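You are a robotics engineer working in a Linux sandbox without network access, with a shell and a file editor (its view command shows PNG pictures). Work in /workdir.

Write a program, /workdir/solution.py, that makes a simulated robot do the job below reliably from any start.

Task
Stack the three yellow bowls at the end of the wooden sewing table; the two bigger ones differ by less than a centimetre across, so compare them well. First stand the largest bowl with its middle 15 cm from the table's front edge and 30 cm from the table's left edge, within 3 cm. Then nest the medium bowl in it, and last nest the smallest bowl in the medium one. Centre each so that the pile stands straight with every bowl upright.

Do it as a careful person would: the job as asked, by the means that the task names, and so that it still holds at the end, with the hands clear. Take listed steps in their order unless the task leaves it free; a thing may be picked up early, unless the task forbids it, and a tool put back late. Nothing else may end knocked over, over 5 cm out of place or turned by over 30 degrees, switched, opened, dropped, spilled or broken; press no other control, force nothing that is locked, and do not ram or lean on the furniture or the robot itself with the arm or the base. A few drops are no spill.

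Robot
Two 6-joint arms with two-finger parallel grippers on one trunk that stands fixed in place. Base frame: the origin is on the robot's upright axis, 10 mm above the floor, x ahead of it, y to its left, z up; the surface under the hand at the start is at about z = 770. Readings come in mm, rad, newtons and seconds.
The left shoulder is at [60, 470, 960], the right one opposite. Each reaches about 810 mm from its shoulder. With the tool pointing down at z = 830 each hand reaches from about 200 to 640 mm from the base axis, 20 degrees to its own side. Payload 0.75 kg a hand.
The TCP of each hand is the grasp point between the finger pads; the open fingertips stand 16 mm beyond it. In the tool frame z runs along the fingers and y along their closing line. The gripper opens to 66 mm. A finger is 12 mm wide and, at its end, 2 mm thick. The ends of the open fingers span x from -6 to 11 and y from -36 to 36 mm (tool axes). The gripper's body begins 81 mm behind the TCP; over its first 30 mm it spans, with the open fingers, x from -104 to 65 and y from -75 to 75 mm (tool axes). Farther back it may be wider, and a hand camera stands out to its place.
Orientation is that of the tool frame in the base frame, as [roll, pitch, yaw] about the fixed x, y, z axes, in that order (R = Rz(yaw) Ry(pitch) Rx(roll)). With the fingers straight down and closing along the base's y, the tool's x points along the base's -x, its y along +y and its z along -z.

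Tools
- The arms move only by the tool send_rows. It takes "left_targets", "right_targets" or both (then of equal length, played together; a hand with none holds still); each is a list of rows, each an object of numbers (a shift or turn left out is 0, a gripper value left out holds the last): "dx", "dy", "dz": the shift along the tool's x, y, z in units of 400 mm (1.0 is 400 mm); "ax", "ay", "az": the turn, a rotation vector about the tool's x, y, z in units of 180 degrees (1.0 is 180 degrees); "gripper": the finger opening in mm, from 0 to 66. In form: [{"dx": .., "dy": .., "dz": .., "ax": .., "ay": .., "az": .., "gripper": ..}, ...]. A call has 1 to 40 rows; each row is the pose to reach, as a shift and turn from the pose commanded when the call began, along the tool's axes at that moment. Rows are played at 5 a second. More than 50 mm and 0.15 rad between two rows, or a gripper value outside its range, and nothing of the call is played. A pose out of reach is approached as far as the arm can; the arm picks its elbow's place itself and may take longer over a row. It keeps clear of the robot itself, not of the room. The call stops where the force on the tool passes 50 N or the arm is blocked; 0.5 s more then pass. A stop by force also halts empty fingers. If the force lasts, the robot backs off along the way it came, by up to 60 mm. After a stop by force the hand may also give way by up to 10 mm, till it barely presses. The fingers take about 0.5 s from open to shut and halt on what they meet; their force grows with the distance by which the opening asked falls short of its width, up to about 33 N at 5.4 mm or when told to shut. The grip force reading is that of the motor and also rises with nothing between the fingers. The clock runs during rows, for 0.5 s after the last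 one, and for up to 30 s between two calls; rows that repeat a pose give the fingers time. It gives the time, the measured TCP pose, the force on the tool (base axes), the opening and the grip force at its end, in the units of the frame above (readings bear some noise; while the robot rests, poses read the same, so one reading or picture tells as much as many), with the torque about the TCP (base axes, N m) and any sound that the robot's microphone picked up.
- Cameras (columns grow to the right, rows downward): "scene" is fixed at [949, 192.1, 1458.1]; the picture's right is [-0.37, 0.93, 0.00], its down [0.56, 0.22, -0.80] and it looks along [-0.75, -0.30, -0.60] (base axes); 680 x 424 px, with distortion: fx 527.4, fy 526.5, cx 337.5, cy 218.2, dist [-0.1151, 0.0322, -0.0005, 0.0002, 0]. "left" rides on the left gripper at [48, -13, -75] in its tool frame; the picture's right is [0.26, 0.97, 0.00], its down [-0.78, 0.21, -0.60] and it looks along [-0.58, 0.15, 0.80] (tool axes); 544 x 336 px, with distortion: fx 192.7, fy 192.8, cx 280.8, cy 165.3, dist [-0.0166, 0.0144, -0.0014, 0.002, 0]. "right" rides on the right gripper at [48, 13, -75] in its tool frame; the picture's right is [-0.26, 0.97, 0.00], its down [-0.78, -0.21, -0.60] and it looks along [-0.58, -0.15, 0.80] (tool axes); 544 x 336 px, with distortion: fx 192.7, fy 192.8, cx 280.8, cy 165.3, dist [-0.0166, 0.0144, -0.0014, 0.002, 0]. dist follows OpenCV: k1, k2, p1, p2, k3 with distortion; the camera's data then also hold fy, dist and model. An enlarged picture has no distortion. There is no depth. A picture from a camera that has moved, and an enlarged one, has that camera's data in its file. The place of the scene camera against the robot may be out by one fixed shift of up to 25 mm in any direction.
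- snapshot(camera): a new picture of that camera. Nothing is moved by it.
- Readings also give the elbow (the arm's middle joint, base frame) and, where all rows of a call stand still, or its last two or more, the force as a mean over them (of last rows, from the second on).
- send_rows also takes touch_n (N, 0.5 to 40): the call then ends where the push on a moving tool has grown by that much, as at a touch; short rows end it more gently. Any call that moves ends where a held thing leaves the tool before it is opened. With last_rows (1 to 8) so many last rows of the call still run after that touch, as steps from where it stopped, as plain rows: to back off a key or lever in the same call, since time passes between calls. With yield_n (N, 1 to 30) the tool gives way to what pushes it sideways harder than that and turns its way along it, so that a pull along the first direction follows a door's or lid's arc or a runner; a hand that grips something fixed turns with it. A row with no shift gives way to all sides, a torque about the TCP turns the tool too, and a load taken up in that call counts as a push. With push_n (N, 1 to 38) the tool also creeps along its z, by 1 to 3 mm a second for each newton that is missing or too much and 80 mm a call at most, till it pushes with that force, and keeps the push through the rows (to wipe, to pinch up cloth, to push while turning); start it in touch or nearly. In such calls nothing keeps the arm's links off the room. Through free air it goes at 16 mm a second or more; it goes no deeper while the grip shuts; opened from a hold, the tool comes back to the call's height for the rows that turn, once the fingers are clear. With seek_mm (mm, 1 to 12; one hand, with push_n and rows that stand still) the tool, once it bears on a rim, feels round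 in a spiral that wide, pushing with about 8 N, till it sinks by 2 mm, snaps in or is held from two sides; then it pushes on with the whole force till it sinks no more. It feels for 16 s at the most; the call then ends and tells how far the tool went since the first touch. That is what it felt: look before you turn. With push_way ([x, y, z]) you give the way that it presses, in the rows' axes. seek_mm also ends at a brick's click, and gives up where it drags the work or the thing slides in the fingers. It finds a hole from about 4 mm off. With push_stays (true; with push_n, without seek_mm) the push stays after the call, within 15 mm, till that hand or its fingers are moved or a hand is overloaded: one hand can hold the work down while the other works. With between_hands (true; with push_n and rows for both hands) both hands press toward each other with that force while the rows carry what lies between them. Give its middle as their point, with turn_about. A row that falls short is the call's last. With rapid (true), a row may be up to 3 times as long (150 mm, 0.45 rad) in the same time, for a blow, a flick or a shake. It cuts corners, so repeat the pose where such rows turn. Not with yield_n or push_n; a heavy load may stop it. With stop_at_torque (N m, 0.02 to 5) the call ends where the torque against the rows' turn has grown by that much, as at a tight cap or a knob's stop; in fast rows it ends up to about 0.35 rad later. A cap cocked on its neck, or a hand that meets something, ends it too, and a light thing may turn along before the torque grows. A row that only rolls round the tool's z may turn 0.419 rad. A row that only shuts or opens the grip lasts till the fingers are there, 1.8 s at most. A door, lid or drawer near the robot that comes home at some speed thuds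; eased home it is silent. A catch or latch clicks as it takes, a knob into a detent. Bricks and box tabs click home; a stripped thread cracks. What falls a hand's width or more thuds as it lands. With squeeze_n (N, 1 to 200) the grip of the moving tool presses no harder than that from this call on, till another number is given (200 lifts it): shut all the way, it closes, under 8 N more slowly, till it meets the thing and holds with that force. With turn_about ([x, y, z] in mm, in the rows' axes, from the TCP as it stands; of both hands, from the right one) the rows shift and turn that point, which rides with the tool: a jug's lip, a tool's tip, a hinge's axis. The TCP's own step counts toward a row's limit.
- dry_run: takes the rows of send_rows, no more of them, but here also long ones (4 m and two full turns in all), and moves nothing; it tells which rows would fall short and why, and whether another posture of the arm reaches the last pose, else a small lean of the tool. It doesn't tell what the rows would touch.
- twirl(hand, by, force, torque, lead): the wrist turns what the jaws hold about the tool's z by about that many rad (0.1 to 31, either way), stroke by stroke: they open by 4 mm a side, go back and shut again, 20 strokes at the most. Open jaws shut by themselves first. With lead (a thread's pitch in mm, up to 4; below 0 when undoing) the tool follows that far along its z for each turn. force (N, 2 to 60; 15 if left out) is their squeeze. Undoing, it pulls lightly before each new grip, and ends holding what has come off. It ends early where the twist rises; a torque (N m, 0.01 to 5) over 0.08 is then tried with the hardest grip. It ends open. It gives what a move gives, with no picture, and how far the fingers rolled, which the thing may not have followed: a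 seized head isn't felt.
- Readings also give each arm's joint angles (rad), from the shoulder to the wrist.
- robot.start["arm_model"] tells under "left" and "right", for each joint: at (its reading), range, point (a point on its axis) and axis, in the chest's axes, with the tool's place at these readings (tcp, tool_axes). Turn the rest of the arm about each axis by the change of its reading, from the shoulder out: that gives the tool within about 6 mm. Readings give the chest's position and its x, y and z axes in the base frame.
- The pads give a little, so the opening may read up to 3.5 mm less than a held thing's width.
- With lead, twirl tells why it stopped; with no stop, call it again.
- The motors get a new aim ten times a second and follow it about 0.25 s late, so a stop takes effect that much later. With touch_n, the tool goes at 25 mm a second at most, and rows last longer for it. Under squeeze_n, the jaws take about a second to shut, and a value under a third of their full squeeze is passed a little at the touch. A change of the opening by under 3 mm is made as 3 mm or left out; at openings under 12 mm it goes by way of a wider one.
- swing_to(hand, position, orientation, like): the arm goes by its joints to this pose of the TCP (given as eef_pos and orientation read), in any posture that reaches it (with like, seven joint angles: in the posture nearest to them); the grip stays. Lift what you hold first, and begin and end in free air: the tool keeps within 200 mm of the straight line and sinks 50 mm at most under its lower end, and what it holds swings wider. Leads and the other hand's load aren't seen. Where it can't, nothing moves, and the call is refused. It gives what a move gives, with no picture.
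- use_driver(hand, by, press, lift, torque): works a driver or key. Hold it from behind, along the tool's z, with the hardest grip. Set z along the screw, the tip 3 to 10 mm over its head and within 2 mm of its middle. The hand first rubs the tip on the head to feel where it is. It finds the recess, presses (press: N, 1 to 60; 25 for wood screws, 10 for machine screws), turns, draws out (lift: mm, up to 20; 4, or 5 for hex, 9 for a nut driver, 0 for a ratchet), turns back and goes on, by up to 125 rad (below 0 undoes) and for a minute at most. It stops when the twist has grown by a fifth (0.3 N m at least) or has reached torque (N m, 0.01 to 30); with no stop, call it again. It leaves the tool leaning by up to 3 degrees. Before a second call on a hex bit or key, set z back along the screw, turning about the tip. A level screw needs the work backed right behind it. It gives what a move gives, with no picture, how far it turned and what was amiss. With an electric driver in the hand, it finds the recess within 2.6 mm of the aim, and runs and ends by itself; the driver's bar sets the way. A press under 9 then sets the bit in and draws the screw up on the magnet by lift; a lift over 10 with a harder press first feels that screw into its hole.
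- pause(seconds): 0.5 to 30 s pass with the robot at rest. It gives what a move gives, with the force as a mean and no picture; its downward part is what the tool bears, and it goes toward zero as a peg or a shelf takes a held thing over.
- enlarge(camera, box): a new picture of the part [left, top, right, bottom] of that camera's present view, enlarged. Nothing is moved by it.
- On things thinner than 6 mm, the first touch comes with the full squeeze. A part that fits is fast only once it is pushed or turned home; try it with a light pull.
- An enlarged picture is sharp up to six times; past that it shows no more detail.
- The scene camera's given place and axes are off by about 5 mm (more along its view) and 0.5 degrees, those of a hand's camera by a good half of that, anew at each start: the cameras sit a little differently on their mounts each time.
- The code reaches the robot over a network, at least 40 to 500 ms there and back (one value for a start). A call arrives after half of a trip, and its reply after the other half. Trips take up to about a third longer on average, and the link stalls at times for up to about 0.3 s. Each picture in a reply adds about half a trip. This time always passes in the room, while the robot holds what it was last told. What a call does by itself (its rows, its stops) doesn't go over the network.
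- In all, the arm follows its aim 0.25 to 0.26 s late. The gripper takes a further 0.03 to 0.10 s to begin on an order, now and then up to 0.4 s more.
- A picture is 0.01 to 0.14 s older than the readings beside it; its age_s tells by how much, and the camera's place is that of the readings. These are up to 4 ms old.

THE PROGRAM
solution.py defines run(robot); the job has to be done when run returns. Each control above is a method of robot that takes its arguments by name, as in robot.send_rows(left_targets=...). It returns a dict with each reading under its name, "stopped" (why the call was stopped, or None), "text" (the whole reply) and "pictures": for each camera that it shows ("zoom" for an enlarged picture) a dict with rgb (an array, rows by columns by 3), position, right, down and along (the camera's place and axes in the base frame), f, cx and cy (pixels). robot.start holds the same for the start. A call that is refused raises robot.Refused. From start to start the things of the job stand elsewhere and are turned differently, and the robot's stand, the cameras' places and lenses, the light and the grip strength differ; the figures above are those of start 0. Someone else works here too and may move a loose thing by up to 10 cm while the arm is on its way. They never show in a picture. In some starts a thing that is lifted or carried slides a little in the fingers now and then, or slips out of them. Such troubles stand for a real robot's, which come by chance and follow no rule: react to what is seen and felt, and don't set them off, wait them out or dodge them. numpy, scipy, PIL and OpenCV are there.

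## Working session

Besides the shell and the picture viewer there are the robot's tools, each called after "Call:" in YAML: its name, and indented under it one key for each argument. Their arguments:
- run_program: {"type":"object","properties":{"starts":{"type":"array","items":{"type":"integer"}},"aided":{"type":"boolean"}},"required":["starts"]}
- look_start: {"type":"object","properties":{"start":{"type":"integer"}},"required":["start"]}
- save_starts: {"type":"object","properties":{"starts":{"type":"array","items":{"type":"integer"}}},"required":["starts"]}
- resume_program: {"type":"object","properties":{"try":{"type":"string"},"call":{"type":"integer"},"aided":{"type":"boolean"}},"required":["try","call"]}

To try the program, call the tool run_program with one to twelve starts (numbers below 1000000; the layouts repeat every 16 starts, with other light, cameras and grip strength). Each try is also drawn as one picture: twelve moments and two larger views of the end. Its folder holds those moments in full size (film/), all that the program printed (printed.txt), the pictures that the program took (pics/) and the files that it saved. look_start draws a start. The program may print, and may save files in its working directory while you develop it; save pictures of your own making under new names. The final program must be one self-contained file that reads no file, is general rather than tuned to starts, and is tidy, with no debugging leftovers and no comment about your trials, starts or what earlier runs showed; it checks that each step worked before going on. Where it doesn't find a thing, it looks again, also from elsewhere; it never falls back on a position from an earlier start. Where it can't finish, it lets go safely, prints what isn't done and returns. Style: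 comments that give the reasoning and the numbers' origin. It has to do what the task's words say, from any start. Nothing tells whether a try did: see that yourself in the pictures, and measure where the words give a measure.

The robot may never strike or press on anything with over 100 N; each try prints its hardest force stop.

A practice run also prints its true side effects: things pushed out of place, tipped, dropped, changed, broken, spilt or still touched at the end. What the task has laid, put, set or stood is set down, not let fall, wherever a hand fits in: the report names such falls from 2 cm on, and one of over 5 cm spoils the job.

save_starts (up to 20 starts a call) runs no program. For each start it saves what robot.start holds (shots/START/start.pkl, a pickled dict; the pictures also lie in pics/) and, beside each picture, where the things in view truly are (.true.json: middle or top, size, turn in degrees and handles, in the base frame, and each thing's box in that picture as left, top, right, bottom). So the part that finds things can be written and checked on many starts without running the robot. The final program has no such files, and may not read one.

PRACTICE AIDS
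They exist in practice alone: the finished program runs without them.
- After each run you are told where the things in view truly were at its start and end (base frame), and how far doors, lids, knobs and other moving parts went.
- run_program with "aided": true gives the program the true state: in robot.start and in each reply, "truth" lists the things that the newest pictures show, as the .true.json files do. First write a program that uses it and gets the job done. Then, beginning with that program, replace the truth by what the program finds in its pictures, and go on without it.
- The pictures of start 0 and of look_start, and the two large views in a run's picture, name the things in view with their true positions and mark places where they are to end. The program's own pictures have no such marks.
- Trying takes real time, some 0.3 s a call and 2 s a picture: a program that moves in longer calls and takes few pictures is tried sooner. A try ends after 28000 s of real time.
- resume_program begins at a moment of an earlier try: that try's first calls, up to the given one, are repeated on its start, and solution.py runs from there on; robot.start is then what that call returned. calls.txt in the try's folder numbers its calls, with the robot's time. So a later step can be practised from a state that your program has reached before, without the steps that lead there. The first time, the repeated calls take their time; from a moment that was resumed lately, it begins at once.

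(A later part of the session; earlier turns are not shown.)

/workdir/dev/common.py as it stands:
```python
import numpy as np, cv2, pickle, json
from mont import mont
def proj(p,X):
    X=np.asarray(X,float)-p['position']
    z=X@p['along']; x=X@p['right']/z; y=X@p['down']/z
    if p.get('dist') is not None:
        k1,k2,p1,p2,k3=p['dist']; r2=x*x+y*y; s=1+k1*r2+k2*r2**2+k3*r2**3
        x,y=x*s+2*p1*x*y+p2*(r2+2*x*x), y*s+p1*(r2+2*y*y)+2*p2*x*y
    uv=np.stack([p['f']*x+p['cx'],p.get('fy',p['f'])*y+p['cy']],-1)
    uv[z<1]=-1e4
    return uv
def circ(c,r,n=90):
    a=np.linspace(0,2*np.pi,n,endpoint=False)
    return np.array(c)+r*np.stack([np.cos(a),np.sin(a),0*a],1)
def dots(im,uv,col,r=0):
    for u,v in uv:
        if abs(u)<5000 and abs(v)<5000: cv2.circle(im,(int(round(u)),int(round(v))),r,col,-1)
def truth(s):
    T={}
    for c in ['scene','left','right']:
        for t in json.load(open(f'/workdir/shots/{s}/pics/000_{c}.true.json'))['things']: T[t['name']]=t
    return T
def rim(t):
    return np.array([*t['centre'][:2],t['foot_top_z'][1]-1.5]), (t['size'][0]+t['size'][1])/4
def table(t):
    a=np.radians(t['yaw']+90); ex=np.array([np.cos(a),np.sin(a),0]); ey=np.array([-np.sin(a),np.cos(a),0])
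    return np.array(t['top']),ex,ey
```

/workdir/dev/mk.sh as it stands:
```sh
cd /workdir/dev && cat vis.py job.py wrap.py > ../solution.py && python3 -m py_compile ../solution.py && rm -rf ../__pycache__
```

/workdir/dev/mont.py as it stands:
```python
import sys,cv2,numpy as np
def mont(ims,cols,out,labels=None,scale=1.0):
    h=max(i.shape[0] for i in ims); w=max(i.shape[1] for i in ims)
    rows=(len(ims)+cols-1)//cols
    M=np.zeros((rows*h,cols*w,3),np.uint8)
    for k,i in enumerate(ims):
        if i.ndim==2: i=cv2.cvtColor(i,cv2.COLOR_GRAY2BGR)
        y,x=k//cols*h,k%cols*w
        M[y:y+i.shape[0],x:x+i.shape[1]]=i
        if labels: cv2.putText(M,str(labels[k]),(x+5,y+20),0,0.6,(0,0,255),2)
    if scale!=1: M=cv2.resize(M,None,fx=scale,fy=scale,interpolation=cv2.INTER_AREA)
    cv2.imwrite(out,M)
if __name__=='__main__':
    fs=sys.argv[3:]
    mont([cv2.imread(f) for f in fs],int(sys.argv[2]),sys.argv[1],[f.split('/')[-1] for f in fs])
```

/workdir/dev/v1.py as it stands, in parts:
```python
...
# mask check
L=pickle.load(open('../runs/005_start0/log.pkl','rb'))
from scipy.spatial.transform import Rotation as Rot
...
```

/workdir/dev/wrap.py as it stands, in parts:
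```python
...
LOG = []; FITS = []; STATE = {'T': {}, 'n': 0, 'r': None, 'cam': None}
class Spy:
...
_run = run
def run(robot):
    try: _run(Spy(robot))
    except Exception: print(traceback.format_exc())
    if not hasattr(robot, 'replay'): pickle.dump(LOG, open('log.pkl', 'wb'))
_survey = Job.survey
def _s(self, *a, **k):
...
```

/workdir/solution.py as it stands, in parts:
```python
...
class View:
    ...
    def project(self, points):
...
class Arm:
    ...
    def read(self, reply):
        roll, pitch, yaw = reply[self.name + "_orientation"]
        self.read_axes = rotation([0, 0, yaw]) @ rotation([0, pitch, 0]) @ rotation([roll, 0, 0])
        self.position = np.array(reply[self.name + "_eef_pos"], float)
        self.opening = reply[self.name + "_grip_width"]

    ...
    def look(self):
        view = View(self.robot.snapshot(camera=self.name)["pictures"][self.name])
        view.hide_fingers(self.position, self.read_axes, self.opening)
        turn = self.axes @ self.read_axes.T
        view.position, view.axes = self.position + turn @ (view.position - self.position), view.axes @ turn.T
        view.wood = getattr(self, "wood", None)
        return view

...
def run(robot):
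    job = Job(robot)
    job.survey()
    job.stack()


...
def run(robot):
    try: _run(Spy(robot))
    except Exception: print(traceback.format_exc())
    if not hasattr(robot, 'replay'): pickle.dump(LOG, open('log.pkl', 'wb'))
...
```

View /workdir/runs/009_start0/film.png

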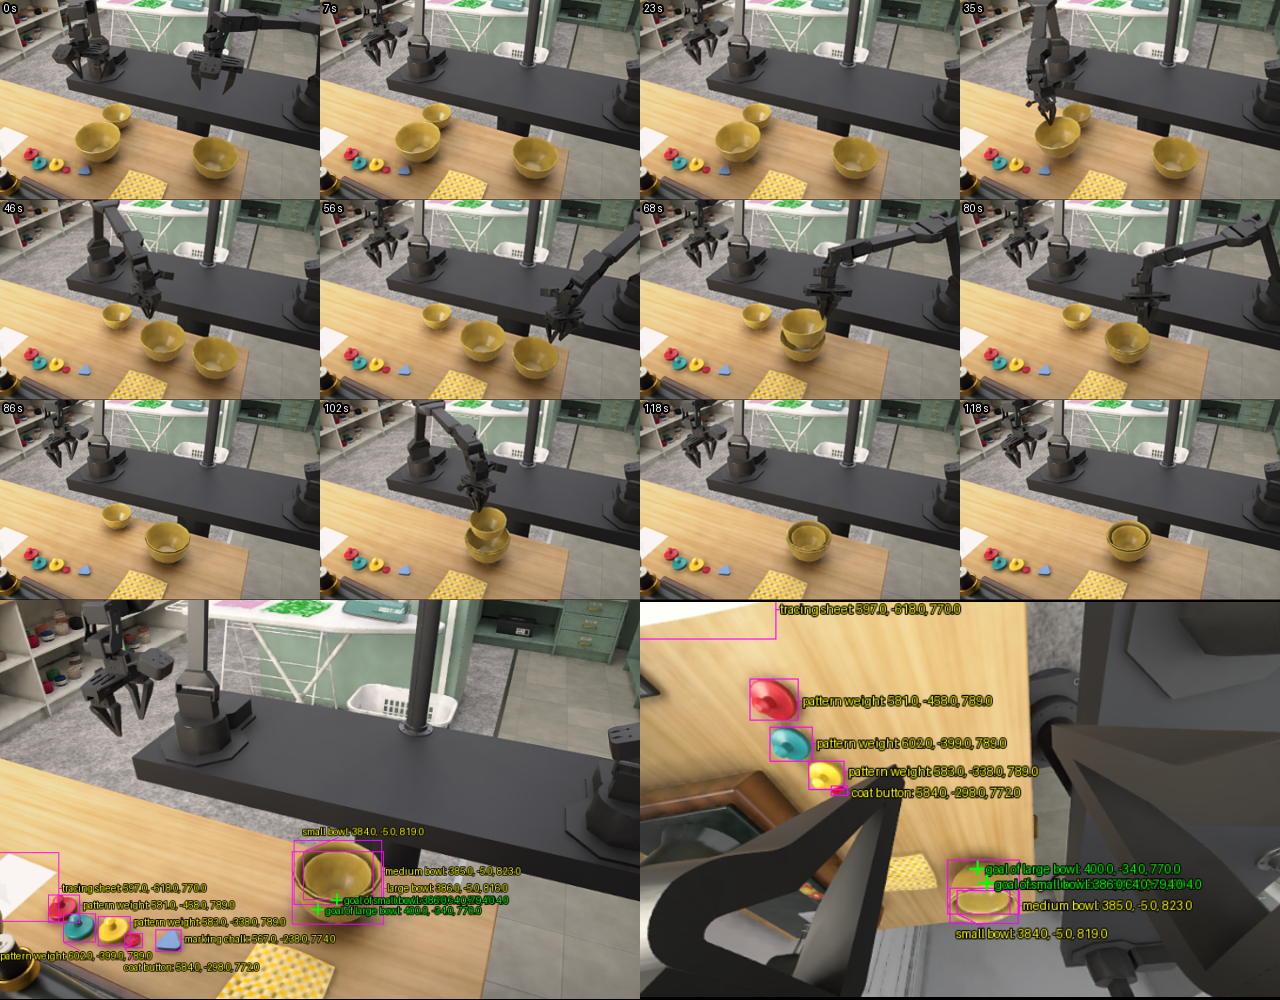

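```bash
cd /workdir/dev && cat > rp.py <<'EOF'
import pickle, cv2, numpy as np, glob, sys, io, contextlib, types
from mont import mont
from common import dots
class Replay:
    replay=True
    class Refused(Exception): pass
    def __init__(s,d):
        s.d=d; s.L=pickle.load(open(d+'/log.pkl','rb')); s.i=0; s.start=s.get(0)
    def get(s,i):
        r=dict(s.L[i][2]); r['pictures']={c:dict(p,rgb=cv2.imread(f'{s.d}/pics/{i:03d}_{c}.png')[...,::-1].copy()) for c,p in r['pictures'].items()}; return r
    def __getattr__(s,name):
        def call(**kw):
            s.i+=1
            if s.i>=len(s.L) or s.L[s.i][0]!=name: raise KeyboardInterrupt(f'diverged at {s.i} {name}')
            return s.get(s.i)
        return call
def rundir(n): return glob.glob(f'/workdir/runs/{int(n):03d}_start*')[0]
def load(src):
    m=types.ModuleType('sol'); exec(compile(open(src).read(),src,'exec'),m.__dict__); return m
def replay(n,src=None,quiet=True):
    d=rundir(n); m=load(src or d+'/solution.py'); m.R=Replay(d)
    with contextlib.redirect_stdout(io.StringIO() if quiet else sys.stdout):
        try: m.run(m.R)
        except KeyboardInterrupt as e: print(e)
    return m
def draw(im,v,b):
    P,f,s=b.debug
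    for uv,ff,ss in zip(v.project(P),f,s): dots(im,[uv],(0,160,0) if ff and ss else (0,0,255) if ss else (255,0,0),2)
def show(m,ns,cols=3,out='a.png'):
    ims=[]
    for n in ns:
        im=cv2.imread(glob.glob(f'{m.R.d}/pics/{n:03d}_*.png')[0])
        for f in m.FITS:
            if f['view'].rgb.shape==im.shape and (f['view'].rgb[...,::-1]==im).all():
                v=f['view']; v.position,v.axes=f['pos'],f['axes']; draw(im,v,f['fit'])
        ims.append(cv2.resize(im,(544,336),interpolation=cv2.INTER_AREA))
    mont(ims,cols,out,ns)
if __name__=='__main__':
    show(replay(sys.argv[1]),[int(x) for x in sys.argv[2:]])
EOF
python3 rp.py 9 8 11 23 27 50 53 56 63 89 96 72 101
```

```text
Traceback (most recent call last):
  File "/workdir/dev/rp.py", line 39, in <module>
    show(replay(sys.argv[1]),[int(x) for x in sys.argv[2:]])
         ~~~~~~^^^^^^^^^^^^^
  File "/workdir/dev/rp.py", line 21, in replay
    d=rundir(n); m=load(src or d+'/solution.py'); m.R=Replay(d)
                                                      ~~~~~~^^^
  File "/workdir/dev/rp.py", line 8, in __init__
    s.d=d; s.L=pickle.load(open(d+'/log.pkl','rb')); s.i=0; s.start=s.get(0)
                           ~~~~^^^^^^^^^^^^^^^^^^^
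FileNotFoundError: [Errno 2] No such file or directory: '/workdir/runs/009_start0/log.pkl'
```

View /workdir/dev/a.png

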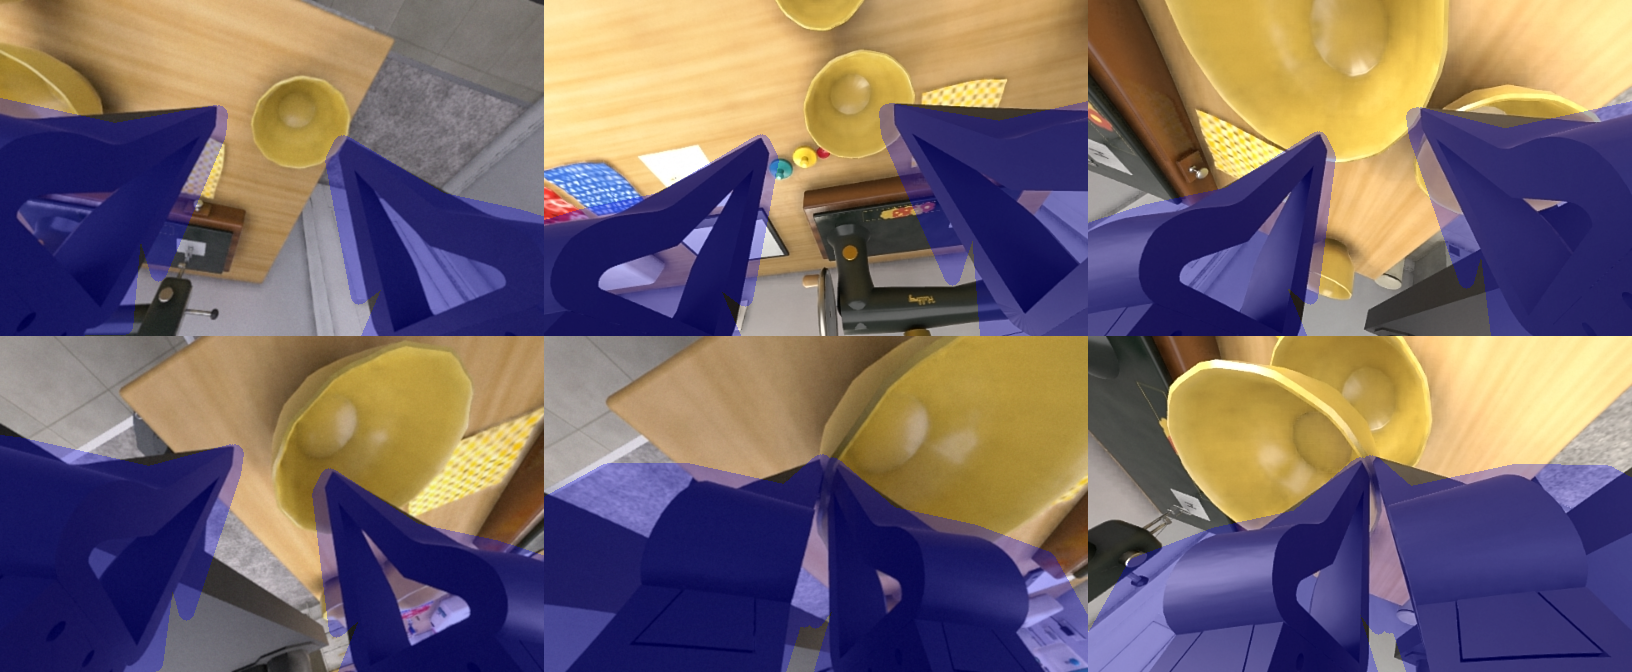

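```bash
cd /workdir/dev && python3 - <<'EOF'
s=open('wrap.py').read()
s=s.replace("""    try: _run(Spy(robot))
    except Exception: print(traceback.format_exc())
    if not hasattr(robot, 'replay'): pickle.dump(LOG, open('log.pkl', 'wb'))
""","""    real = getattr(robot, 'replay', None) is not True
    keep = sys.stdout
    if real: sys.stdout = open('log.txt', 'w')
    try: _run(Spy(robot))
    except Exception: print(traceback.format_exc())
    if real:
        sys.stdout.close(); sys.stdout = keep
        pickle.dump(LOG, open('log.pkl', 'wb'))
        print(''.join(l for l in open('log.txt') if l[0].isalpha())[-600:])
""")
open('wrap.py','w').write(s)
EOF
sh mk.sh
```

```text
(no output)
```

Call:
run_program:
  starts: [0,1,2,3,4,5]
  aided: true

```text
start 0: the program ran to its end; ended at 120 s after 106 calls; force stops 0; side effects: none; picture: runs/010_start0/film.png
truly, at the start (base frame, mm): large bowl middle [476.0, -225.0, 816.0], turned 89.0 degrees; medium bowl middle [402.0, 156.0, 814.0], turned -141.0 degrees; small bowl middle [315.0, -245.0, 804.0], turned 105.0 degrees; marking chalk middle [567.0, -238.0, 774.0], turned 48.0 degrees; pattern weight middle [583.0, -338.0, 789.0], turned 89.0 degrees; coat button middle [584.0, -298.0, 772.0], turned 112.0 degrees; pattern weight middle [602.0, -399.0, 789.0], turned 89.0 degrees; pattern weight middle [581.0, -458.0, 789.0], turned 89.0 degrees; hem piece middle [587.0, -36.0, 771.0], its own corners [[669.0, -111.0, 771.0], [675.0, 26.0, 771.0], [509.0, 37.0, 771.0], [502.0, -100.0, 772.0]], 100% lying open; thread spool middle [807.0, -193.0, 1057.0], turned -179.0 degrees; hand crank machine crank middle [803.0, -347.0, 977.0], turned to 0.0 degrees (shut 0.0, open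 360.0); presser feet drawer middle [421.0, 26.0, 625.0], slid to 55.1 (shut 0.0, open 328.0)
truly, at the end (base frame, mm): large bowl middle [390.0, 0.0, 816.0], turned 88.0 degrees; medium bowl middle [390.0, 0.0, 823.0], turned -142.0 degrees; small bowl middle [388.0, -1.0, 819.0], turned 76.0 degrees; pattern weight middle [581.0, -458.0, 789.0], turned 89.0 degrees; pattern weight middle [583.0, -338.0, 789.0], turned 89.0 degrees; pattern weight middle [602.0, -399.0, 789.0], turned 89.0 degrees; coat button middle [584.0, -298.0, 772.0], turned 112.0 degrees; marking chalk middle [567.0, -238.0, 774.0], turned 48.0 degrees; tracing sheet middle [597.0, -618.0, 770.0], its own corners [[685.0, -691.0, 770.0], [688.0, -551.0, 770.0], [508.0, -546.0, 770.0], [505.0, -686.0, 771.0]], 100% lying open
truly, parts that move: hand crank machine crank turns from 0 (shut) to 360 (open) degrees: 0 at the start, 0 to 0 on the way, 0 at the end; presser feet drawer slides from 0 (shut) to 328 (open) mm: 55.1 at the start, 55.1 to 55.1 on the way, 55.1 at the end; hand crank machine bobbin drawer slides from 0 (shut) to 55 (open) mm: 0 at the start, 0 to 0 on the way, 0 at the end; hand crank machine needle bar slides from 0 (shut) to 24 (open) mm: 0 at the start, 0 to 0 on the way, 0 at the end
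SURVEY goal [399.3 -33.2 768.6] radii [75.6 72.3 57.3] shift [  5.2 -12.1 -18.6]

start 1: the program ran to its end; ended at 175 s after 125 calls; force stops 0; side effects: none; picture: runs/010_start1/film.png
truly, at the start (base frame, mm): large bowl middle [504.0, -138.0, 832.0], turned 95.0 degrees; sewing table top top [612.0, -1042.0, 788.0], turned -85.0 degrees; medium bowl middle [383.0, 243.0, 830.0], turned -1.0 degrees; small bowl middle [339.0, -162.0, 821.0], turned 122.0 degrees; marking chalk middle [596.0, -141.0, 792.0], turned -126.0 degrees; coat button middle [620.0, -196.0, 791.0], turned -62.0 degrees; pattern weight middle [623.0, -238.0, 807.0], turned 95.0 degrees; hem piece middle [594.0, 63.0, 789.0], its own corners [[683.0, -4.0, 789.0], [675.0, 134.0, 790.0], [508.0, 127.0, 790.0], [516.0, -11.0, 790.0]], 100% lying open; pattern weight middle [648.0, -296.0, 807.0], turned 95.0 degrees
truly, at the end (base frame, mm): large bowl middle [399.0, 39.0, 832.0], turned 94.0 degrees; sewing table top top [612.0, -1042.0, 788.0], turned -85.0 degrees; medium bowl middle [399.0, 40.0, 839.0], turned -8.0 degrees; small bowl middle [400.0, 40.0, 835.0], turned 147.0 degrees; pattern weight middle [634.0, -358.0, 807.0], turned 95.0 degrees; pattern weight middle [648.0, -296.0, 807.0], turned 95.0 degrees; pattern weight middle [623.0, -238.0, 807.0], turned 95.0 degrees; tracing sheet middle [667.0, -516.0, 789.0], its own corners [[763.0, -578.0, 789.0], [751.0, -438.0, 789.0], [572.0, -454.0, 789.0], [584.0, -593.0, 789.0]], 100% lying open
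truly, parts that move: hand crank machine crank turns from 0 (shut) to 360 (open) degrees: 0 at the start, 0 to 0 on the way, 0 at the end; presser feet drawer slides from 0 (shut) to 328 (open) mm: 0 at the start, 0 to 0 on the way, 0 at the end; hand crank machine bobbin drawer slides from 0 (shut) to 55 (open) mm: 0 at the start, 0 to 0 on the way, 0 at the end; zippers drawer slides from 0 (shut) to 328 (open) mm: 57.1 at the start, 57.1 to 57.1 on the way, 57.1 at the end
SURVEY goal [402.2  43.9 779.9] radii [73.4 70.  55.6] shift [ 6.5 -9.7 -5.4]
setback: the right arm fell short (stopped in row 5 (right hand): the held thing left the tool; the commanded pose is now the measured one)

start 2: the program ran to its end; ended at 136 s after 122 calls; force stops 0; side effects: none; picture: runs/010_start2/film.png
truly, at the start (base frame, mm): large bowl middle [448.0, -263.0, 826.0], turned 88.0 degrees; sewing table top top [451.0, -1173.0, 781.0], turned -92.0 degrees; medium bowl middle [358.0, 126.0, 824.0], turned -3.0 degrees; small bowl middle [299.0, -238.0, 815.0], turned 88.0 degrees; marking chalk middle [539.0, -276.0, 785.0], turned -132.0 degrees; hem piece middle [561.0, -73.0, 782.0], its own corners [[642.0, -150.0, 782.0], [649.0, -12.0, 782.0], [483.0, 0.0, 782.0], [475.0, -138.0, 783.0]], 100% lying open; coat button middle [556.0, -334.0, 784.0], turned 112.0 degrees; pattern weight middle [555.0, -376.0, 800.0], turned 88.0 degrees; presser feet drawer middle [416.0, -12.0, 637.0], slid to 33.3 (shut 0.0, open 328.0)
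truly, at the end (base frame, mm): large bowl middle [373.0, -88.0, 826.0], turned 114.0 degrees; sewing table top top [451.0, -1173.0, 781.0], turned -92.0 degrees; medium bowl middle [373.0, -88.0, 833.0], turned -15.0 degrees; small bowl middle [374.0, -86.0, 829.0], turned 62.0 degrees; pattern weight middle [551.0, -496.0, 800.0], turned 88.0 degrees; pattern weight middle [555.0, -376.0, 800.0], turned 88.0 degrees; pattern weight middle [573.0, -437.0, 800.0], turned 88.0 degrees; coat button middle [556.0, -334.0, 784.0], turned 112.0 degrees; marking chalk middle [539.0, -276.0, 785.0], turned -132.0 degrees; tracing sheet middle [567.0, -656.0, 782.0], its own corners [[654.0, -729.0, 781.0], [659.0, -589.0, 781.0], [479.0, -584.0, 781.0], [475.0, -724.0, 782.0]], 100% lying open
truly, parts that move: presser feet drawer slides from 0 (shut) to 328 (open) mm: 33.3 at the start, 33.3 to 33.3 on the way, 33.3 at the end; hand crank machine crank turns from 0 (shut) to 360 (open) degrees: 0 at the start, 0 to 0 on the way, 0 at the end; hand crank machine bobbin drawer slides from 0 (shut) to 55 (open) mm: 0 at the start, 0 to 0 on the way, 0 at the end; zippers drawer slides from 0 (shut) to 328 (open) mm: 0 at the start, 0 to 0 on the way, 0 at the end; hand crank machine presser foot slides from 0 (shut) to 13 (open) mm: 0 at the start, 0 to 0 on the way, 0 at the end
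SURVEY goal [362.5 -74.3 772.4] radii [74.8 71.2 56.4] shift [ 10.6   0.8 -21. ]
setback: the bowl is not where it was seen last

start 3: the program ran to its end; ended at 159 s after 134 calls; force stops 0; side effects: none; picture: runs/010_start3/film.png
truly, at the start (base frame, mm): large bowl middle [532.0, -122.0, 818.0], turned 95.0 degrees; sewing table top top [641.0, -1026.0, 774.0], turned -85.0 degrees; medium bowl middle [394.0, 255.0, 816.0], turned 126.0 degrees; small bowl middle [368.0, -194.0, 807.0], turned -148.0 degrees
truly, at the end (base frame, mm): large bowl middle [432.0, 64.0, 818.0], turned 145.0 degrees; sewing table top top [641.0, -1026.0, 774.0], turned -85.0 degrees; medium bowl middle [432.0, 64.0, 825.0], turned 119.0 degrees; small bowl middle [433.0, 67.0, 821.0], turned -137.0 degrees; pattern weight middle [661.0, -342.0, 793.0], turned 95.0 degrees
truly, parts that move: hand crank machine crank turns from 0 (shut) to 360 (open) degrees: 0 at the start, 0 to 0 on the way, 0 at the end; light pad key slides from 0 (shut) to 3 (open) mm: -0 at the start, -0 to -0 on the way, -0 at the end; presser feet drawer slides from 0 (shut) to 328 (open) mm: 0 at the start, 0 to 0 on the way, 0 at the end; hand crank machine bobbin drawer slides from 0 (shut) to 55 (open) mm: 0 at the start, 0 to 0 on the way, 0 at the end; zippers drawer slides from 0 (shut) to 328 (open) mm: 0 at the start, 0 to 0 on the way, 0 at the end; hand crank machine needle bar slides from 0 (shut) to 24 (open) mm: 0 at the start, 0 to 0 on the way, 0 at the end
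SURVEY goal [430.9  54.9 773.2] radii [73.2 69.8 55.3] shift [ -1.4   5.6 -13.1]
setback: the bowl is not where it was seen last
setback: the left arm fell short (stopped in row 4 (left hand): the held thing left the tool; the commanded pose is now the measured one)

start 4: the program ran to its end; ended at 149 s after 111 calls; force stops 0; side effects: none; picture: runs/010_start4/film.png
truly, at the start (base frame, mm): large bowl middle [493.0, -201.0, 833.0], turned 85.0 degrees; sewing table top top [445.0, -1110.0, 790.0], turned -95.0 degrees; medium bowl middle [434.0, 200.0, 831.0], turned -60.0 degrees; small bowl middle [336.0, -181.0, 822.0], turned 3.0 degrees; marking chalk middle [583.0, -219.0, 794.0], turned -135.0 degrees; hem piece middle [616.0, -18.0, 790.0], its own corners [[693.0, -99.0, 790.0], [708.0, 38.0, 791.0], [542.0, 59.0, 791.0], [527.0, -77.0, 792.0]], 100% lying open; coat button middle [597.0, -278.0, 792.0], turned -72.0 degrees; pattern weight middle [593.0, -320.0, 809.0], turned 85.0 degrees
truly, at the end (base frame, mm): large bowl middle [452.0, 19.0, 833.0], turned 129.0 degrees; sewing table top top [445.0, -1110.0, 790.0], turned -95.0 degrees; medium bowl middle [452.0, 19.0, 840.0], turned -51.0 degrees; small bowl middle [451.0, 22.0, 836.0], turned 1.0 degrees; pattern weight middle [583.0, -439.0, 809.0], turned 85.0 degrees; pattern weight middle [608.0, -381.0, 809.0], turned 85.0 degrees; pattern weight middle [593.0, -320.0, 809.0], turned 85.0 degrees; tracing sheet middle [589.0, -600.0, 790.0], its own corners [[673.0, -678.0, 790.0], [685.0, -538.0, 790.0], [506.0, -523.0, 790.0], [494.0, -662.0, 790.0]], 100% lying open; coat button middle [597.0, -278.0, 792.0], turned -72.0 degrees; marking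 chalk middle [583.0, -219.0, 794.0], turned -135.0 degrees
truly, parts that move: hand crank machine crank turns from 0 (shut) to 360 (open) degrees: 0 at the start, 0 to 0 on the way, 0 at the end; light pad key slides from 0 (shut) to 3 (open) mm: -0 at the start, -0 to -0 on the way, -0 at the end; hand crank machine bobbin drawer slides from 0 (shut) to 55 (open) mm: 0 at the start, 0 to 0 on the way, 0 at the end; zippers drawer slides from 0 (shut) to 328 (open) mm: 0 at the start, 0 to 0 on the way, 0 at the end; hand crank machine feed dog slides from -3 (shut) to 3 (open) mm: 0 at the start, 0 to 0 on the way, 0 at the end; hand crank machine needle bar slides from 0 (shut) to 24 (open) mm: 0 at the start, 0 to 0 on the way, 0 at the end; hand crank machine presser foot slides from 0 (shut) to 13 (open) mm: 0 at the start, 0 to 0 on the way, 0 at the end; hand crank machine foot lever turns from 0 (shut) to 50 (open) degrees: 0 at the start, 0 to 0 on the way, 0 at the end
SURVEY goal [432.7   4.8 781.7] radii [72.4 68.6 54.6] shift [  7.    0.5 -17.5]

start 5: the program ran to its end; ended at 176 s after 122 calls; force stops 0; side effects: none; picture: runs/010_start5/film.png
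truly, at the start (base frame, mm): large bowl middle [487.0, -152.0, 834.0], turned 91.0 degrees; sewing table top top [534.0, -1061.0, 788.0], turned -89.0 degrees; medium bowl middle [377.0, 230.0, 832.0], turned 109.0 degrees; small bowl middle [322.0, -202.0, 822.0], turned -104.0 degrees; marking chalk middle [579.0, -160.0, 792.0], turned -129.0 degrees; hem piece middle [590.0, 43.0, 789.0], its own corners [[675.0, -29.0, 789.0], [676.0, 108.0, 789.0], [509.0, 112.0, 789.0], [508.0, -25.0, 790.0]], 100% lying open
truly, at the end (base frame, mm): large bowl middle [391.0, 47.0, 834.0], turned 100.0 degrees; sewing table top top [534.0, -1061.0, 788.0], turned -89.0 degrees; medium bowl middle [391.0, 47.0, 841.0], turned 100.0 degrees; small bowl middle [393.0, 51.0, 837.0], turned -107.0 degrees; pattern weight middle [602.0, -379.0, 807.0], turned 91.0 degrees; pattern weight middle [621.0, -319.0, 807.0], turned 91.0 degrees; tracing sheet middle [625.0, -539.0, 789.0], its own corners [[716.0, -607.0, 788.0], [713.0, -467.0, 788.0], [533.0, -471.0, 788.0], [536.0, -611.0, 789.0]], 100% lying open; pattern weight middle [599.0, -260.0, 807.0], turned 91.0 degrees; coat button middle [599.0, -219.0, 790.0], turned -65.0 degrees
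truly, parts that move: hand crank machine crank turns from 0 (shut) to 360 (open) degrees: 0 at the start, 0 to 0 on the way, 0 at the end; light pad key slides from 0 (shut) to 3 (open) mm: -0 at the start, -0 to -0 on the way, -0 at the end; hand crank machine bobbin drawer slides from 0 (shut) to 55 (open) mm: 0 at the start, 0 to 0 on the way, 0 at the end; presser feet drawer slides from 0 (shut) to 328 (open) mm: 0 at the start, 0 to 0 on the way, 0 at the end; zippers drawer slides from 0 (shut) to 328 (open) mm: 30.1 at the start, 30.1 to 30.1 on the way, 30.1 at the end; hand crank machine feed dog slides from -3 (shut) to 3 (open) mm: 0 at the start, 0 to 0 on the way, 0 at the end
SURVEY goal [393.2  28.4 785.2] radii [75.4 71.8 57.1] shift [  6.9  -4.  -10.8]
setback: the bowl is not where it was seen last
```

```bash
cd /workdir/dev && sed -i "s|^def rundir.*|def rundir(n): a,b=str(n).split(':'); return f'/workdir/runs/{int(a):03d}_start{b}'|" rp.py && grep -n -E "fit (sight|inspect_load|nest)" ../runs/010_start0/log.txt | awk '{print $2,$4}' | tr '\n' ' '; for s in 1 2 3 5; do echo "== $s"; grep -B7 -A6 setback ../runs/010_start$s/log.txt | cut -c1-170 | tr -s ' '; done
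```

```text
19 sight 21 sight 23 sight 27 inspect_load 29 inspect_load 31 inspect_load 33 inspect_load 46 sight 48 sight 50 sight 54 inspect_load 57 inspect_load 57 nest 59 inspect_load 59 nest 63 inspect_load 63 nest 67 inspect_load 67 nest 79 sight 81 sight 83 sight 86 inspect_load 89 inspect_load 89 nest 93 inspect_load 93 nest 96 inspect_load 96 nest 98 inspect_load 98 nest == 1
 85 t121 r pick<stack n5 at [ 304 -198 850] err [-0.9 -0.5 -0.5] w43.6 F[-7 -9 4] 
 86 fit sight [ 338.2 -155.7 855.3] R55.6 tilt [-0.1 0.6] d [-0.8 0.4 0.8] m0.97 s0.82 s err [-0.7 6. 2.2]
 87 t124 r grip<pick n5 at [ 304 -197 850] err [-0.1 0.8 0. ] w3.4 F[-8 -7 2] 
 88 t125 r pick<stack n4 at [ 305 -195 875] err [1.5 1.7 0.1] w3.2 F[ 0 0 -12] 
 TRUE s [ 342 -160 823] tilt 5 foot 790 R 55.0
 89 fit inspect_load [ 342.7 -155.5 864.5] R55.6 tilt [8.1 4.2] d [ 3.1 -1.5 -16.5] m0.98 s0.60 s err [-3.8 2.1 9.9]
 90 t128 r nest<stack n8 at [ 306 -195 931] err [ 0.7 0.3 -41.8] w0.0 F[0 2 0] stopped in row 5 (right hand): the held thing left the tool; the commanded pose is now 
setback: the right arm fell short (stopped in row 5 (right hand): the held thing left the tool; the commanded pose is now the measured one)
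 91 t129 r park<overlook n3 at [ 305 -197 950] err [ -0.9 -2.3 -10.2] w0.0 F[ 0 1 -10] 
 92 t132 r park<overlook n10 at [ 320 -439 1038] err [ 0.3 0.7 -1.5] w65.9 F[-11 1 -9] 
 TRUE s [ 338 -163 821] tilt 0 foot 788 R 55.0
 95 fit stack [ 336.7 -170.6 845.5] R55.6 tilt [0. 0.] d [0.7 1.4 1.6] m0.99 s1.00 s err [-1.3 -7.6 -7.5]
 95 fit stack [402.6 29. 866.9] R73.7 tilt [0. 0.] d [-0.9 -0.7 1.8] m1.00 s1.00 l err [ 0.6 -8. -7.9]
 97 t137 r pick<stack n9 at [ 283 -237 958] err [-0.3 -3.2 -0.5] w43.7 F[-6 -8 0] 
== 2
 16 fit stack [355.8 122.2 856.5] R71.2 tilt [0. 0.] d [0.2 1. 1.6] m0.94 s1.00 m err [-2.2 -3.8 -8.8]
 16 fit stack [ 292.7 -242.2 839. ] R56.4 tilt [0. 0.] d [2.2 3.1 2.4] m0.98 s1.00 s err [-6.3 -4.2 -8.5]
 18 t26 r pick<stack n6 at [ 354 -319 968] err [-1. 0.2 0.9] w44.0 F[2 0 7] 
 19 fit sight [ 451.8 -254.9 869.2] R74.8 tilt [-1.3 -1.8] d [10.4 14.8 8.6] m0.96 s0.82 l err [ 4.8 9.4 -0.1]
 20 t28 r pick<stack n7 at [ 382 -298 895] err [2.3 0. 0.4] w44.0 F[ 0 -1 7] 
 TRUE l [ 428 -348 826] tilt 0 foot 781 R 74.0
 21 fit sight [ 451.7 -262.3 872.3] R74.8 tilt [-2.2 0.2] d [ 2.2 -4.3 7.1] m0.20 s0.74 l err [25.4 85.5 2.9]
setback: the bowl is not where it was seen last
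 22 t30 r park<overlook n5 at [ 382 -297 952] err [-0.5 0.8 -0.3] w44.0 F[ -1 -1 -10] 
 23 t32 r park<overlook n7 at [ 322 -438 1033] err [2. 1.9 0.5] w66.0 F[ 0 1 -9] 
 TRUE l [ 428 -347 826] tilt 0 foot 781 R 74.0
 27 fit stack [ 420.5 -354.4 860.8] R74.9 tilt [0. 0.] d [2. 2.9 1.9] m0.96 s1.00 l err [-7.5 -7.4 -8.6]
 27 fit stack [355.8 122.3 856.5] R71.2 tilt [0. 0.] d [0.2 1.3 1.5] m0.94 s1.00 m err [-2.2 -3.7 -8.8]
 27 fit stack [ 292.9 -242.1 839.2] R56.5 tilt [0. 0.] d [1.7 3.2 2.5] m0.98 s1.00 s err [-6.1 -4.1 -8.4]
== 3
 16 fit stack [ 535.9 -135.9 859.6] R73.3 tilt [0. 0.] d [0.7 3.6 2.1] m0.98 s1.00 l err [ 3.9 -13.9 -0.8]
 16 fit stack [ 372.3 -207.8 838.5] R55.3 tilt [0. 0.] d [1.2 3.9 2.4] m0.98 s1.00 s err [ 4.3 -13.8 -0.4]
 18 t28 r pick<stack n11 at [ 490 -225 960] err [ 2.9 -3.7 -5.9] w43.9 F[-16 -10 -3] 
 19 fit sight [ 529.6 -128. 854.7] R73.2 tilt [3.3 0.4] d [-6.4 7.9 -4.9] m0.99 s0.84 l err [-4.9 -6.3 -5.6]
 20 t30 r pick<stack n7 at [ 497 -192 887] err [0.4 3.4 0.2] w43.9 F[-16 -9 -1] 
 TRUE l [471 -99 818] tilt 0 foot 774 R 72.0
 21 fit sight [ 547.2 -124. 862. ] R73.2 tilt [-2.2 -1. ] d [11.6 3.3 4. ] m0.21 s0.69 l err [ 77.8 -24.2 1.5]
setback: the bowl is not where it was seen last
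 22 t33 r park<overlook n6 at [ 496 -191 950] err [-0.9 0.9 -3.1] w43.9 F[ -2 -1 -10] 
 23 t36 r park<overlook n12 at [ 318 -441 1036] err [-2.5 -1.3 2.8] w66.0 F[12 2 3] 
 27 fit stack [396.9 244.7 855.5] R69.8 tilt [0. 0.] d [-0.8 0.6 1.3] m0.96 s1.00 m err [ 2.9 -10.3 -0.9]
 27 fit stack [ 370.1 -209.8 837.4] R54.4 tilt [0. 0.] d [-0.1 2.1 1.6] m0.73 s1.00 s err [ 2.1 -15.8 -1. ]
 27 fit stack [ 474.9 -113.3 859. ] R72.7 tilt [0. 0.] d [0. 2.4 1.7] m0.91 s1.00 l err [ 3.9 -14.3 -1.2]
 29 t40 r pick<stack n13 at [ 381 -115 959] err [ 4.3 -1.6 -6.7] w43.9 F[ -9 -14 -2] 
--
 60 fit sight [397.7 256.1 853.3] R69.8 tilt [1.7 0.4] d [ 0.6 11.3 -2.3] m0.90 s0.89 m err [ 2.5 0.8 -3.1]
 61 t77 l pick<stack n7 at [333 296 890] err [-1.5 0.7 -0.3] w43.9 F[-1 0 6] 
 62 fit sight [400. 259.4 860.2] R69.8 tilt [0.7 0.7] d [-1. 2.6 4.6] m0.97 s0.82 m err [5.5 3.9 3.8]
 63 t78 l pick<stack n5 at [342 293 857] err [ 0.4 -0.7 0.4] w43.9 F[ 0 -2 6] 
 64 fit sight [399.1 260.5 861.3] R69.8 tilt [ 0.1 -0.4] d [-1.3 0.7 0.7] m0.97 s0.83 m err [5. 5.8 4.9]
 65 t81 l grip<pick n5 at [343 293 856] err [ 0.3 0.3 -1. ] w3.4 F[-4 4 2] 
 66 t83 l pick<stack n4 at [344 292 884] err [ 0.7 -1.2 2.8] w0.0 F[ 1 -1 0] stopped in row 4 (left hand): the held thing left the tool; the commanded pose is now the m
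setback: the left arm fell short (stopped in row 4 (left hand): the held thing left the tool; the commanded pose is now the measured one)
 67 t85 l park<overlook n6 at [341 294 944] err [-2.5 1.8 -8.7] w0.0 F[ 0 0 -10] 
 68 t87 l park<overlook n7 at [ 320 438 1034] err [-0.4 -2.5 0.5] w66.0 F[ 2 -2 -8] 
 TRUE m [406 258 816] tilt 0 foot 774 R 68.25
 72 fit stack [409.1 247.5 855.1] R69.4 tilt [0. 0.] d [-0.4 0.3 1. ] m0.96 s1.00 m err [ 3.1 -10.5 -1.1]
 72 fit stack [429.7 54.4 859.1] R72.8 tilt [0. 0.] d [0. 1.1 1.1] m0.98 s1.00 l err [ 2.7 -12.6 -1.1]
 72 fit stack [ 372.4 -207.8 838.5] R55.3 tilt [0. 0.] d [1.1 3.6 2.3] m0.98 s1.00 s err [ 4.4 -13.8 -0.4]
== 5
 17 fit stack [ 319.3 -208.8 852.6] R57.1 tilt [0. 0.] d [0.3 1.4 0.9] m0.99 s1.00 s err [-2.7 -6.8 -2.4]
 17 fit stack [ 484.6 -156.3 874.2] R75.4 tilt [0. 0.] d [-0.2 1.1 1.2] m0.95 s1.00 l err [-2.4 -4.3 -3.6]
 19 t35 r pick<stack n10 at [ 436 -245 977] err [ 1.2 -1.8 -4.1] w44.0 F[-12 -7 -2] 
 20 fit sight [ 484.4 -149.8 880.7] R75.4 tilt [ 0.2 -0.6] d [-0.2 6.5 6.5] m0.94 s0.84 l err [-2.8 2.7 2.9]
 21 t38 r pick<stack n6 at [ 445 -220 910] err [0.5 1.4 0.8] w44.0 F[2 1 6] 
 TRUE l [ 475 -221 834] tilt 0 foot 788 R 75.25
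 22 fit sight [ 480.8 -141.3 881.8] R75.4 tilt [ 1.2 -1.4] d [-3.9 9.5 2. ] m0.24 s0.82 l err [ 4.9 80.8 4.1]
setback: the bowl is not where it was seen last
 23 t40 r park<overlook n5 at [ 444 -219 964] err [-0.3 0.9 -1.2] w44.0 F[ -1 0 -10] 
 24 t43 r park<overlook n11 at [ 319 -439 1049] err [-1. 0.8 4.2] w66.0 F[12 2 2] 
 28 fit stack [372. 222.8 870. ] R71.9 tilt [0. 0.] d [-0.5 0.1 0.9] m1.00 s1.00 m err [-5. -7.2 -3.7]
 28 fit stack [ 472.5 -225.9 874.2] R75.5 tilt [0. 0.] d [-0.4 1.1 1. ] m0.97 s1.00 l err [-2.5 -4.9 -3.6]
 28 fit stack [ 319.2 -208.8 852.5] R57.1 tilt [0. 0.] d [-0.1 1. 0.5] m0.98 s1.00 s err [-2.8 -6.8 -2.4]
 30 t48 r pick<stack n8 at [ 395 -293 976] err [-1. -2.2 -5.3] w44.0 F[-11 -6 -2] 
```

```bash
cd /workdir/dev && python3 rp.py 10:0 8 11 23 27 50 54 57 63 89 98 72 103
```

```text
[ WARN:0@0.256] global loadsave.cpp:275 findDecoder imread_('/workdir/runs/010_start0/pics/003_scene.png'): can't open/read file: check file path/integrity
Traceback (most recent call last):
  File "/workdir/dev/rp.py", line 39, in <module>
    show(replay(sys.argv[1]),[int(x) for x in sys.argv[2:]])
    ~~~~^^^^^^^^^^^^^^^^^^^^^^^^^^^^^^^^^^^^^^^^^^^^^^^^^^^^
  File "/workdir/dev/rp.py", line 32, in show
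    im=cv2.imread(glob.glob(f'{m.R.d}/pics/{n:03d}_*.png')[0])
                  ~~~~~~~~~~~~~~~~~~~~~~~~~~~~~~~~~~~~~~~~^^^
IndexError: list index out of range
```

View /workdir/dev/a.png

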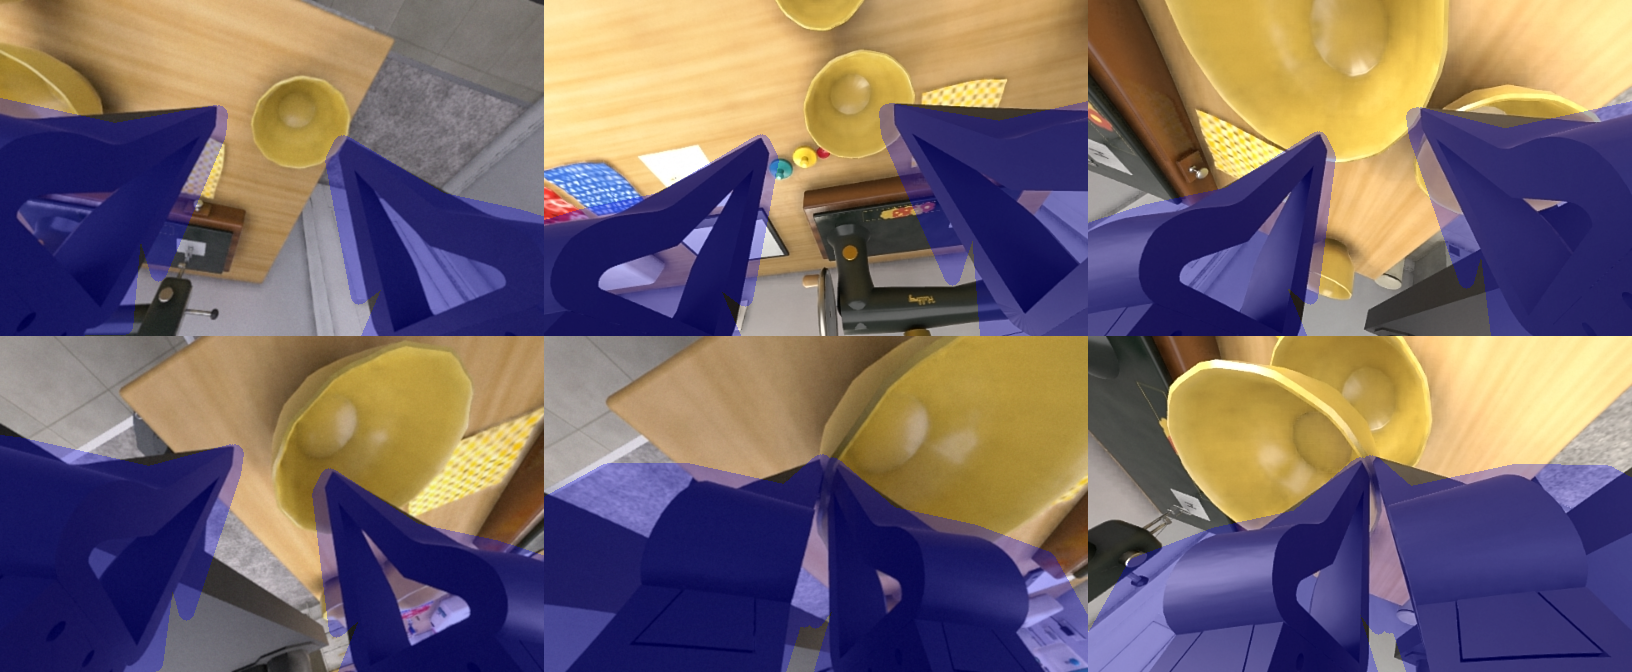

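```bash
cd /workdir/runs/010_start0 && ls . && ls pics | grep png | tr '\n' ' '; head -20 calls.txt | cut -c1-120
```

```text
calls.txt
film
film.png
log.pkl
log.txt
pics
printed.txt
solution.py
000_left.png 000_right.png 000_scene.png 004_scene.png 005_zoom.png 006_zoom.png 007_zoom.png 009_left.png 013_right.png 016_scene.png 017_zoom.png 018_zoom.png 019_zoom.png 022_right.png 025_right.png 027_right.png 032_right.png 034_right.png 036_right.png 039_right.png 043_right.png 045_right.png 047_scene.png 048_zoom.png 049_zoom.png 050_zoom.png 053_left.png 056_left.png 058_left.png 063_left.png 066_left.png 069_left.png 073_left.png 078_left.png 082_left.png 084_left.png 087_scene.png 088_zoom.png 089_zoom.png 092_right.png 095_right.png 097_right.png 101_right.png 105_right.png 109_right.png 113_right.png 115_right.png 118_right.png 121_right.png 123_scene.png 124_zoom.png 1 3.6 s send_rows
2 7.2 s send_rows
3 7.3 s snapshot
4 7.6 s enlarge
5 7.8 s enlarge
6 8.0 s enlarge
7 11.6 s send_rows
8 11.7 s snapshot
9 15.5 s send_rows
10 19.1 s send_rows
11 19.2 s snapshot
12 22.9 s send_rows
13 23.0 s snapshot
14 23.3 s enlarge
15 23.5 s enlarge
16 23.6 s enlarge
17 23.8 s dry_run
18 26.2 s send_rows
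19 26.3 s snapshot
20 28.4 s send_rows
```

```bash
cd /workdir/dev && python3 - <<'EOF'
s=open('rp.py').read()
s=s.replace("s.i=0; s.start=s.get(0)","s.i=0\n        nums=sorted({f.split('/')[-1].split('_')[0] for f in glob.glob(d+'/pics/*.png')},key=int); s.num=dict(zip([i for i,l in enumerate(s.L) if l[2]['pictures']],nums)); s.start=s.get(0)")
s=s.replace("{i:03d}_{c}.png","{s.num[i]}_{c}.png").replace("{n:03d}_*.png","{m.R.num[n]}_*.png")
s=s.replace("""        for f in m.FITS:
            if f['view'].rgb.shape==im.shape and (f['view'].rgb[...,::-1]==im).all():""","""        im0=im.copy()
        for f in m.FITS:
            if f['view'].rgb.shape==im.shape and (f['view'].rgb[...,::-1]==im0).all():""")
open('rp.py','w').write(s)
EOF
rm a.png; python3 rp.py 10:0 8 11 23 27 50 54 57 63 89 98 72 103
```

```text
(no output)
```

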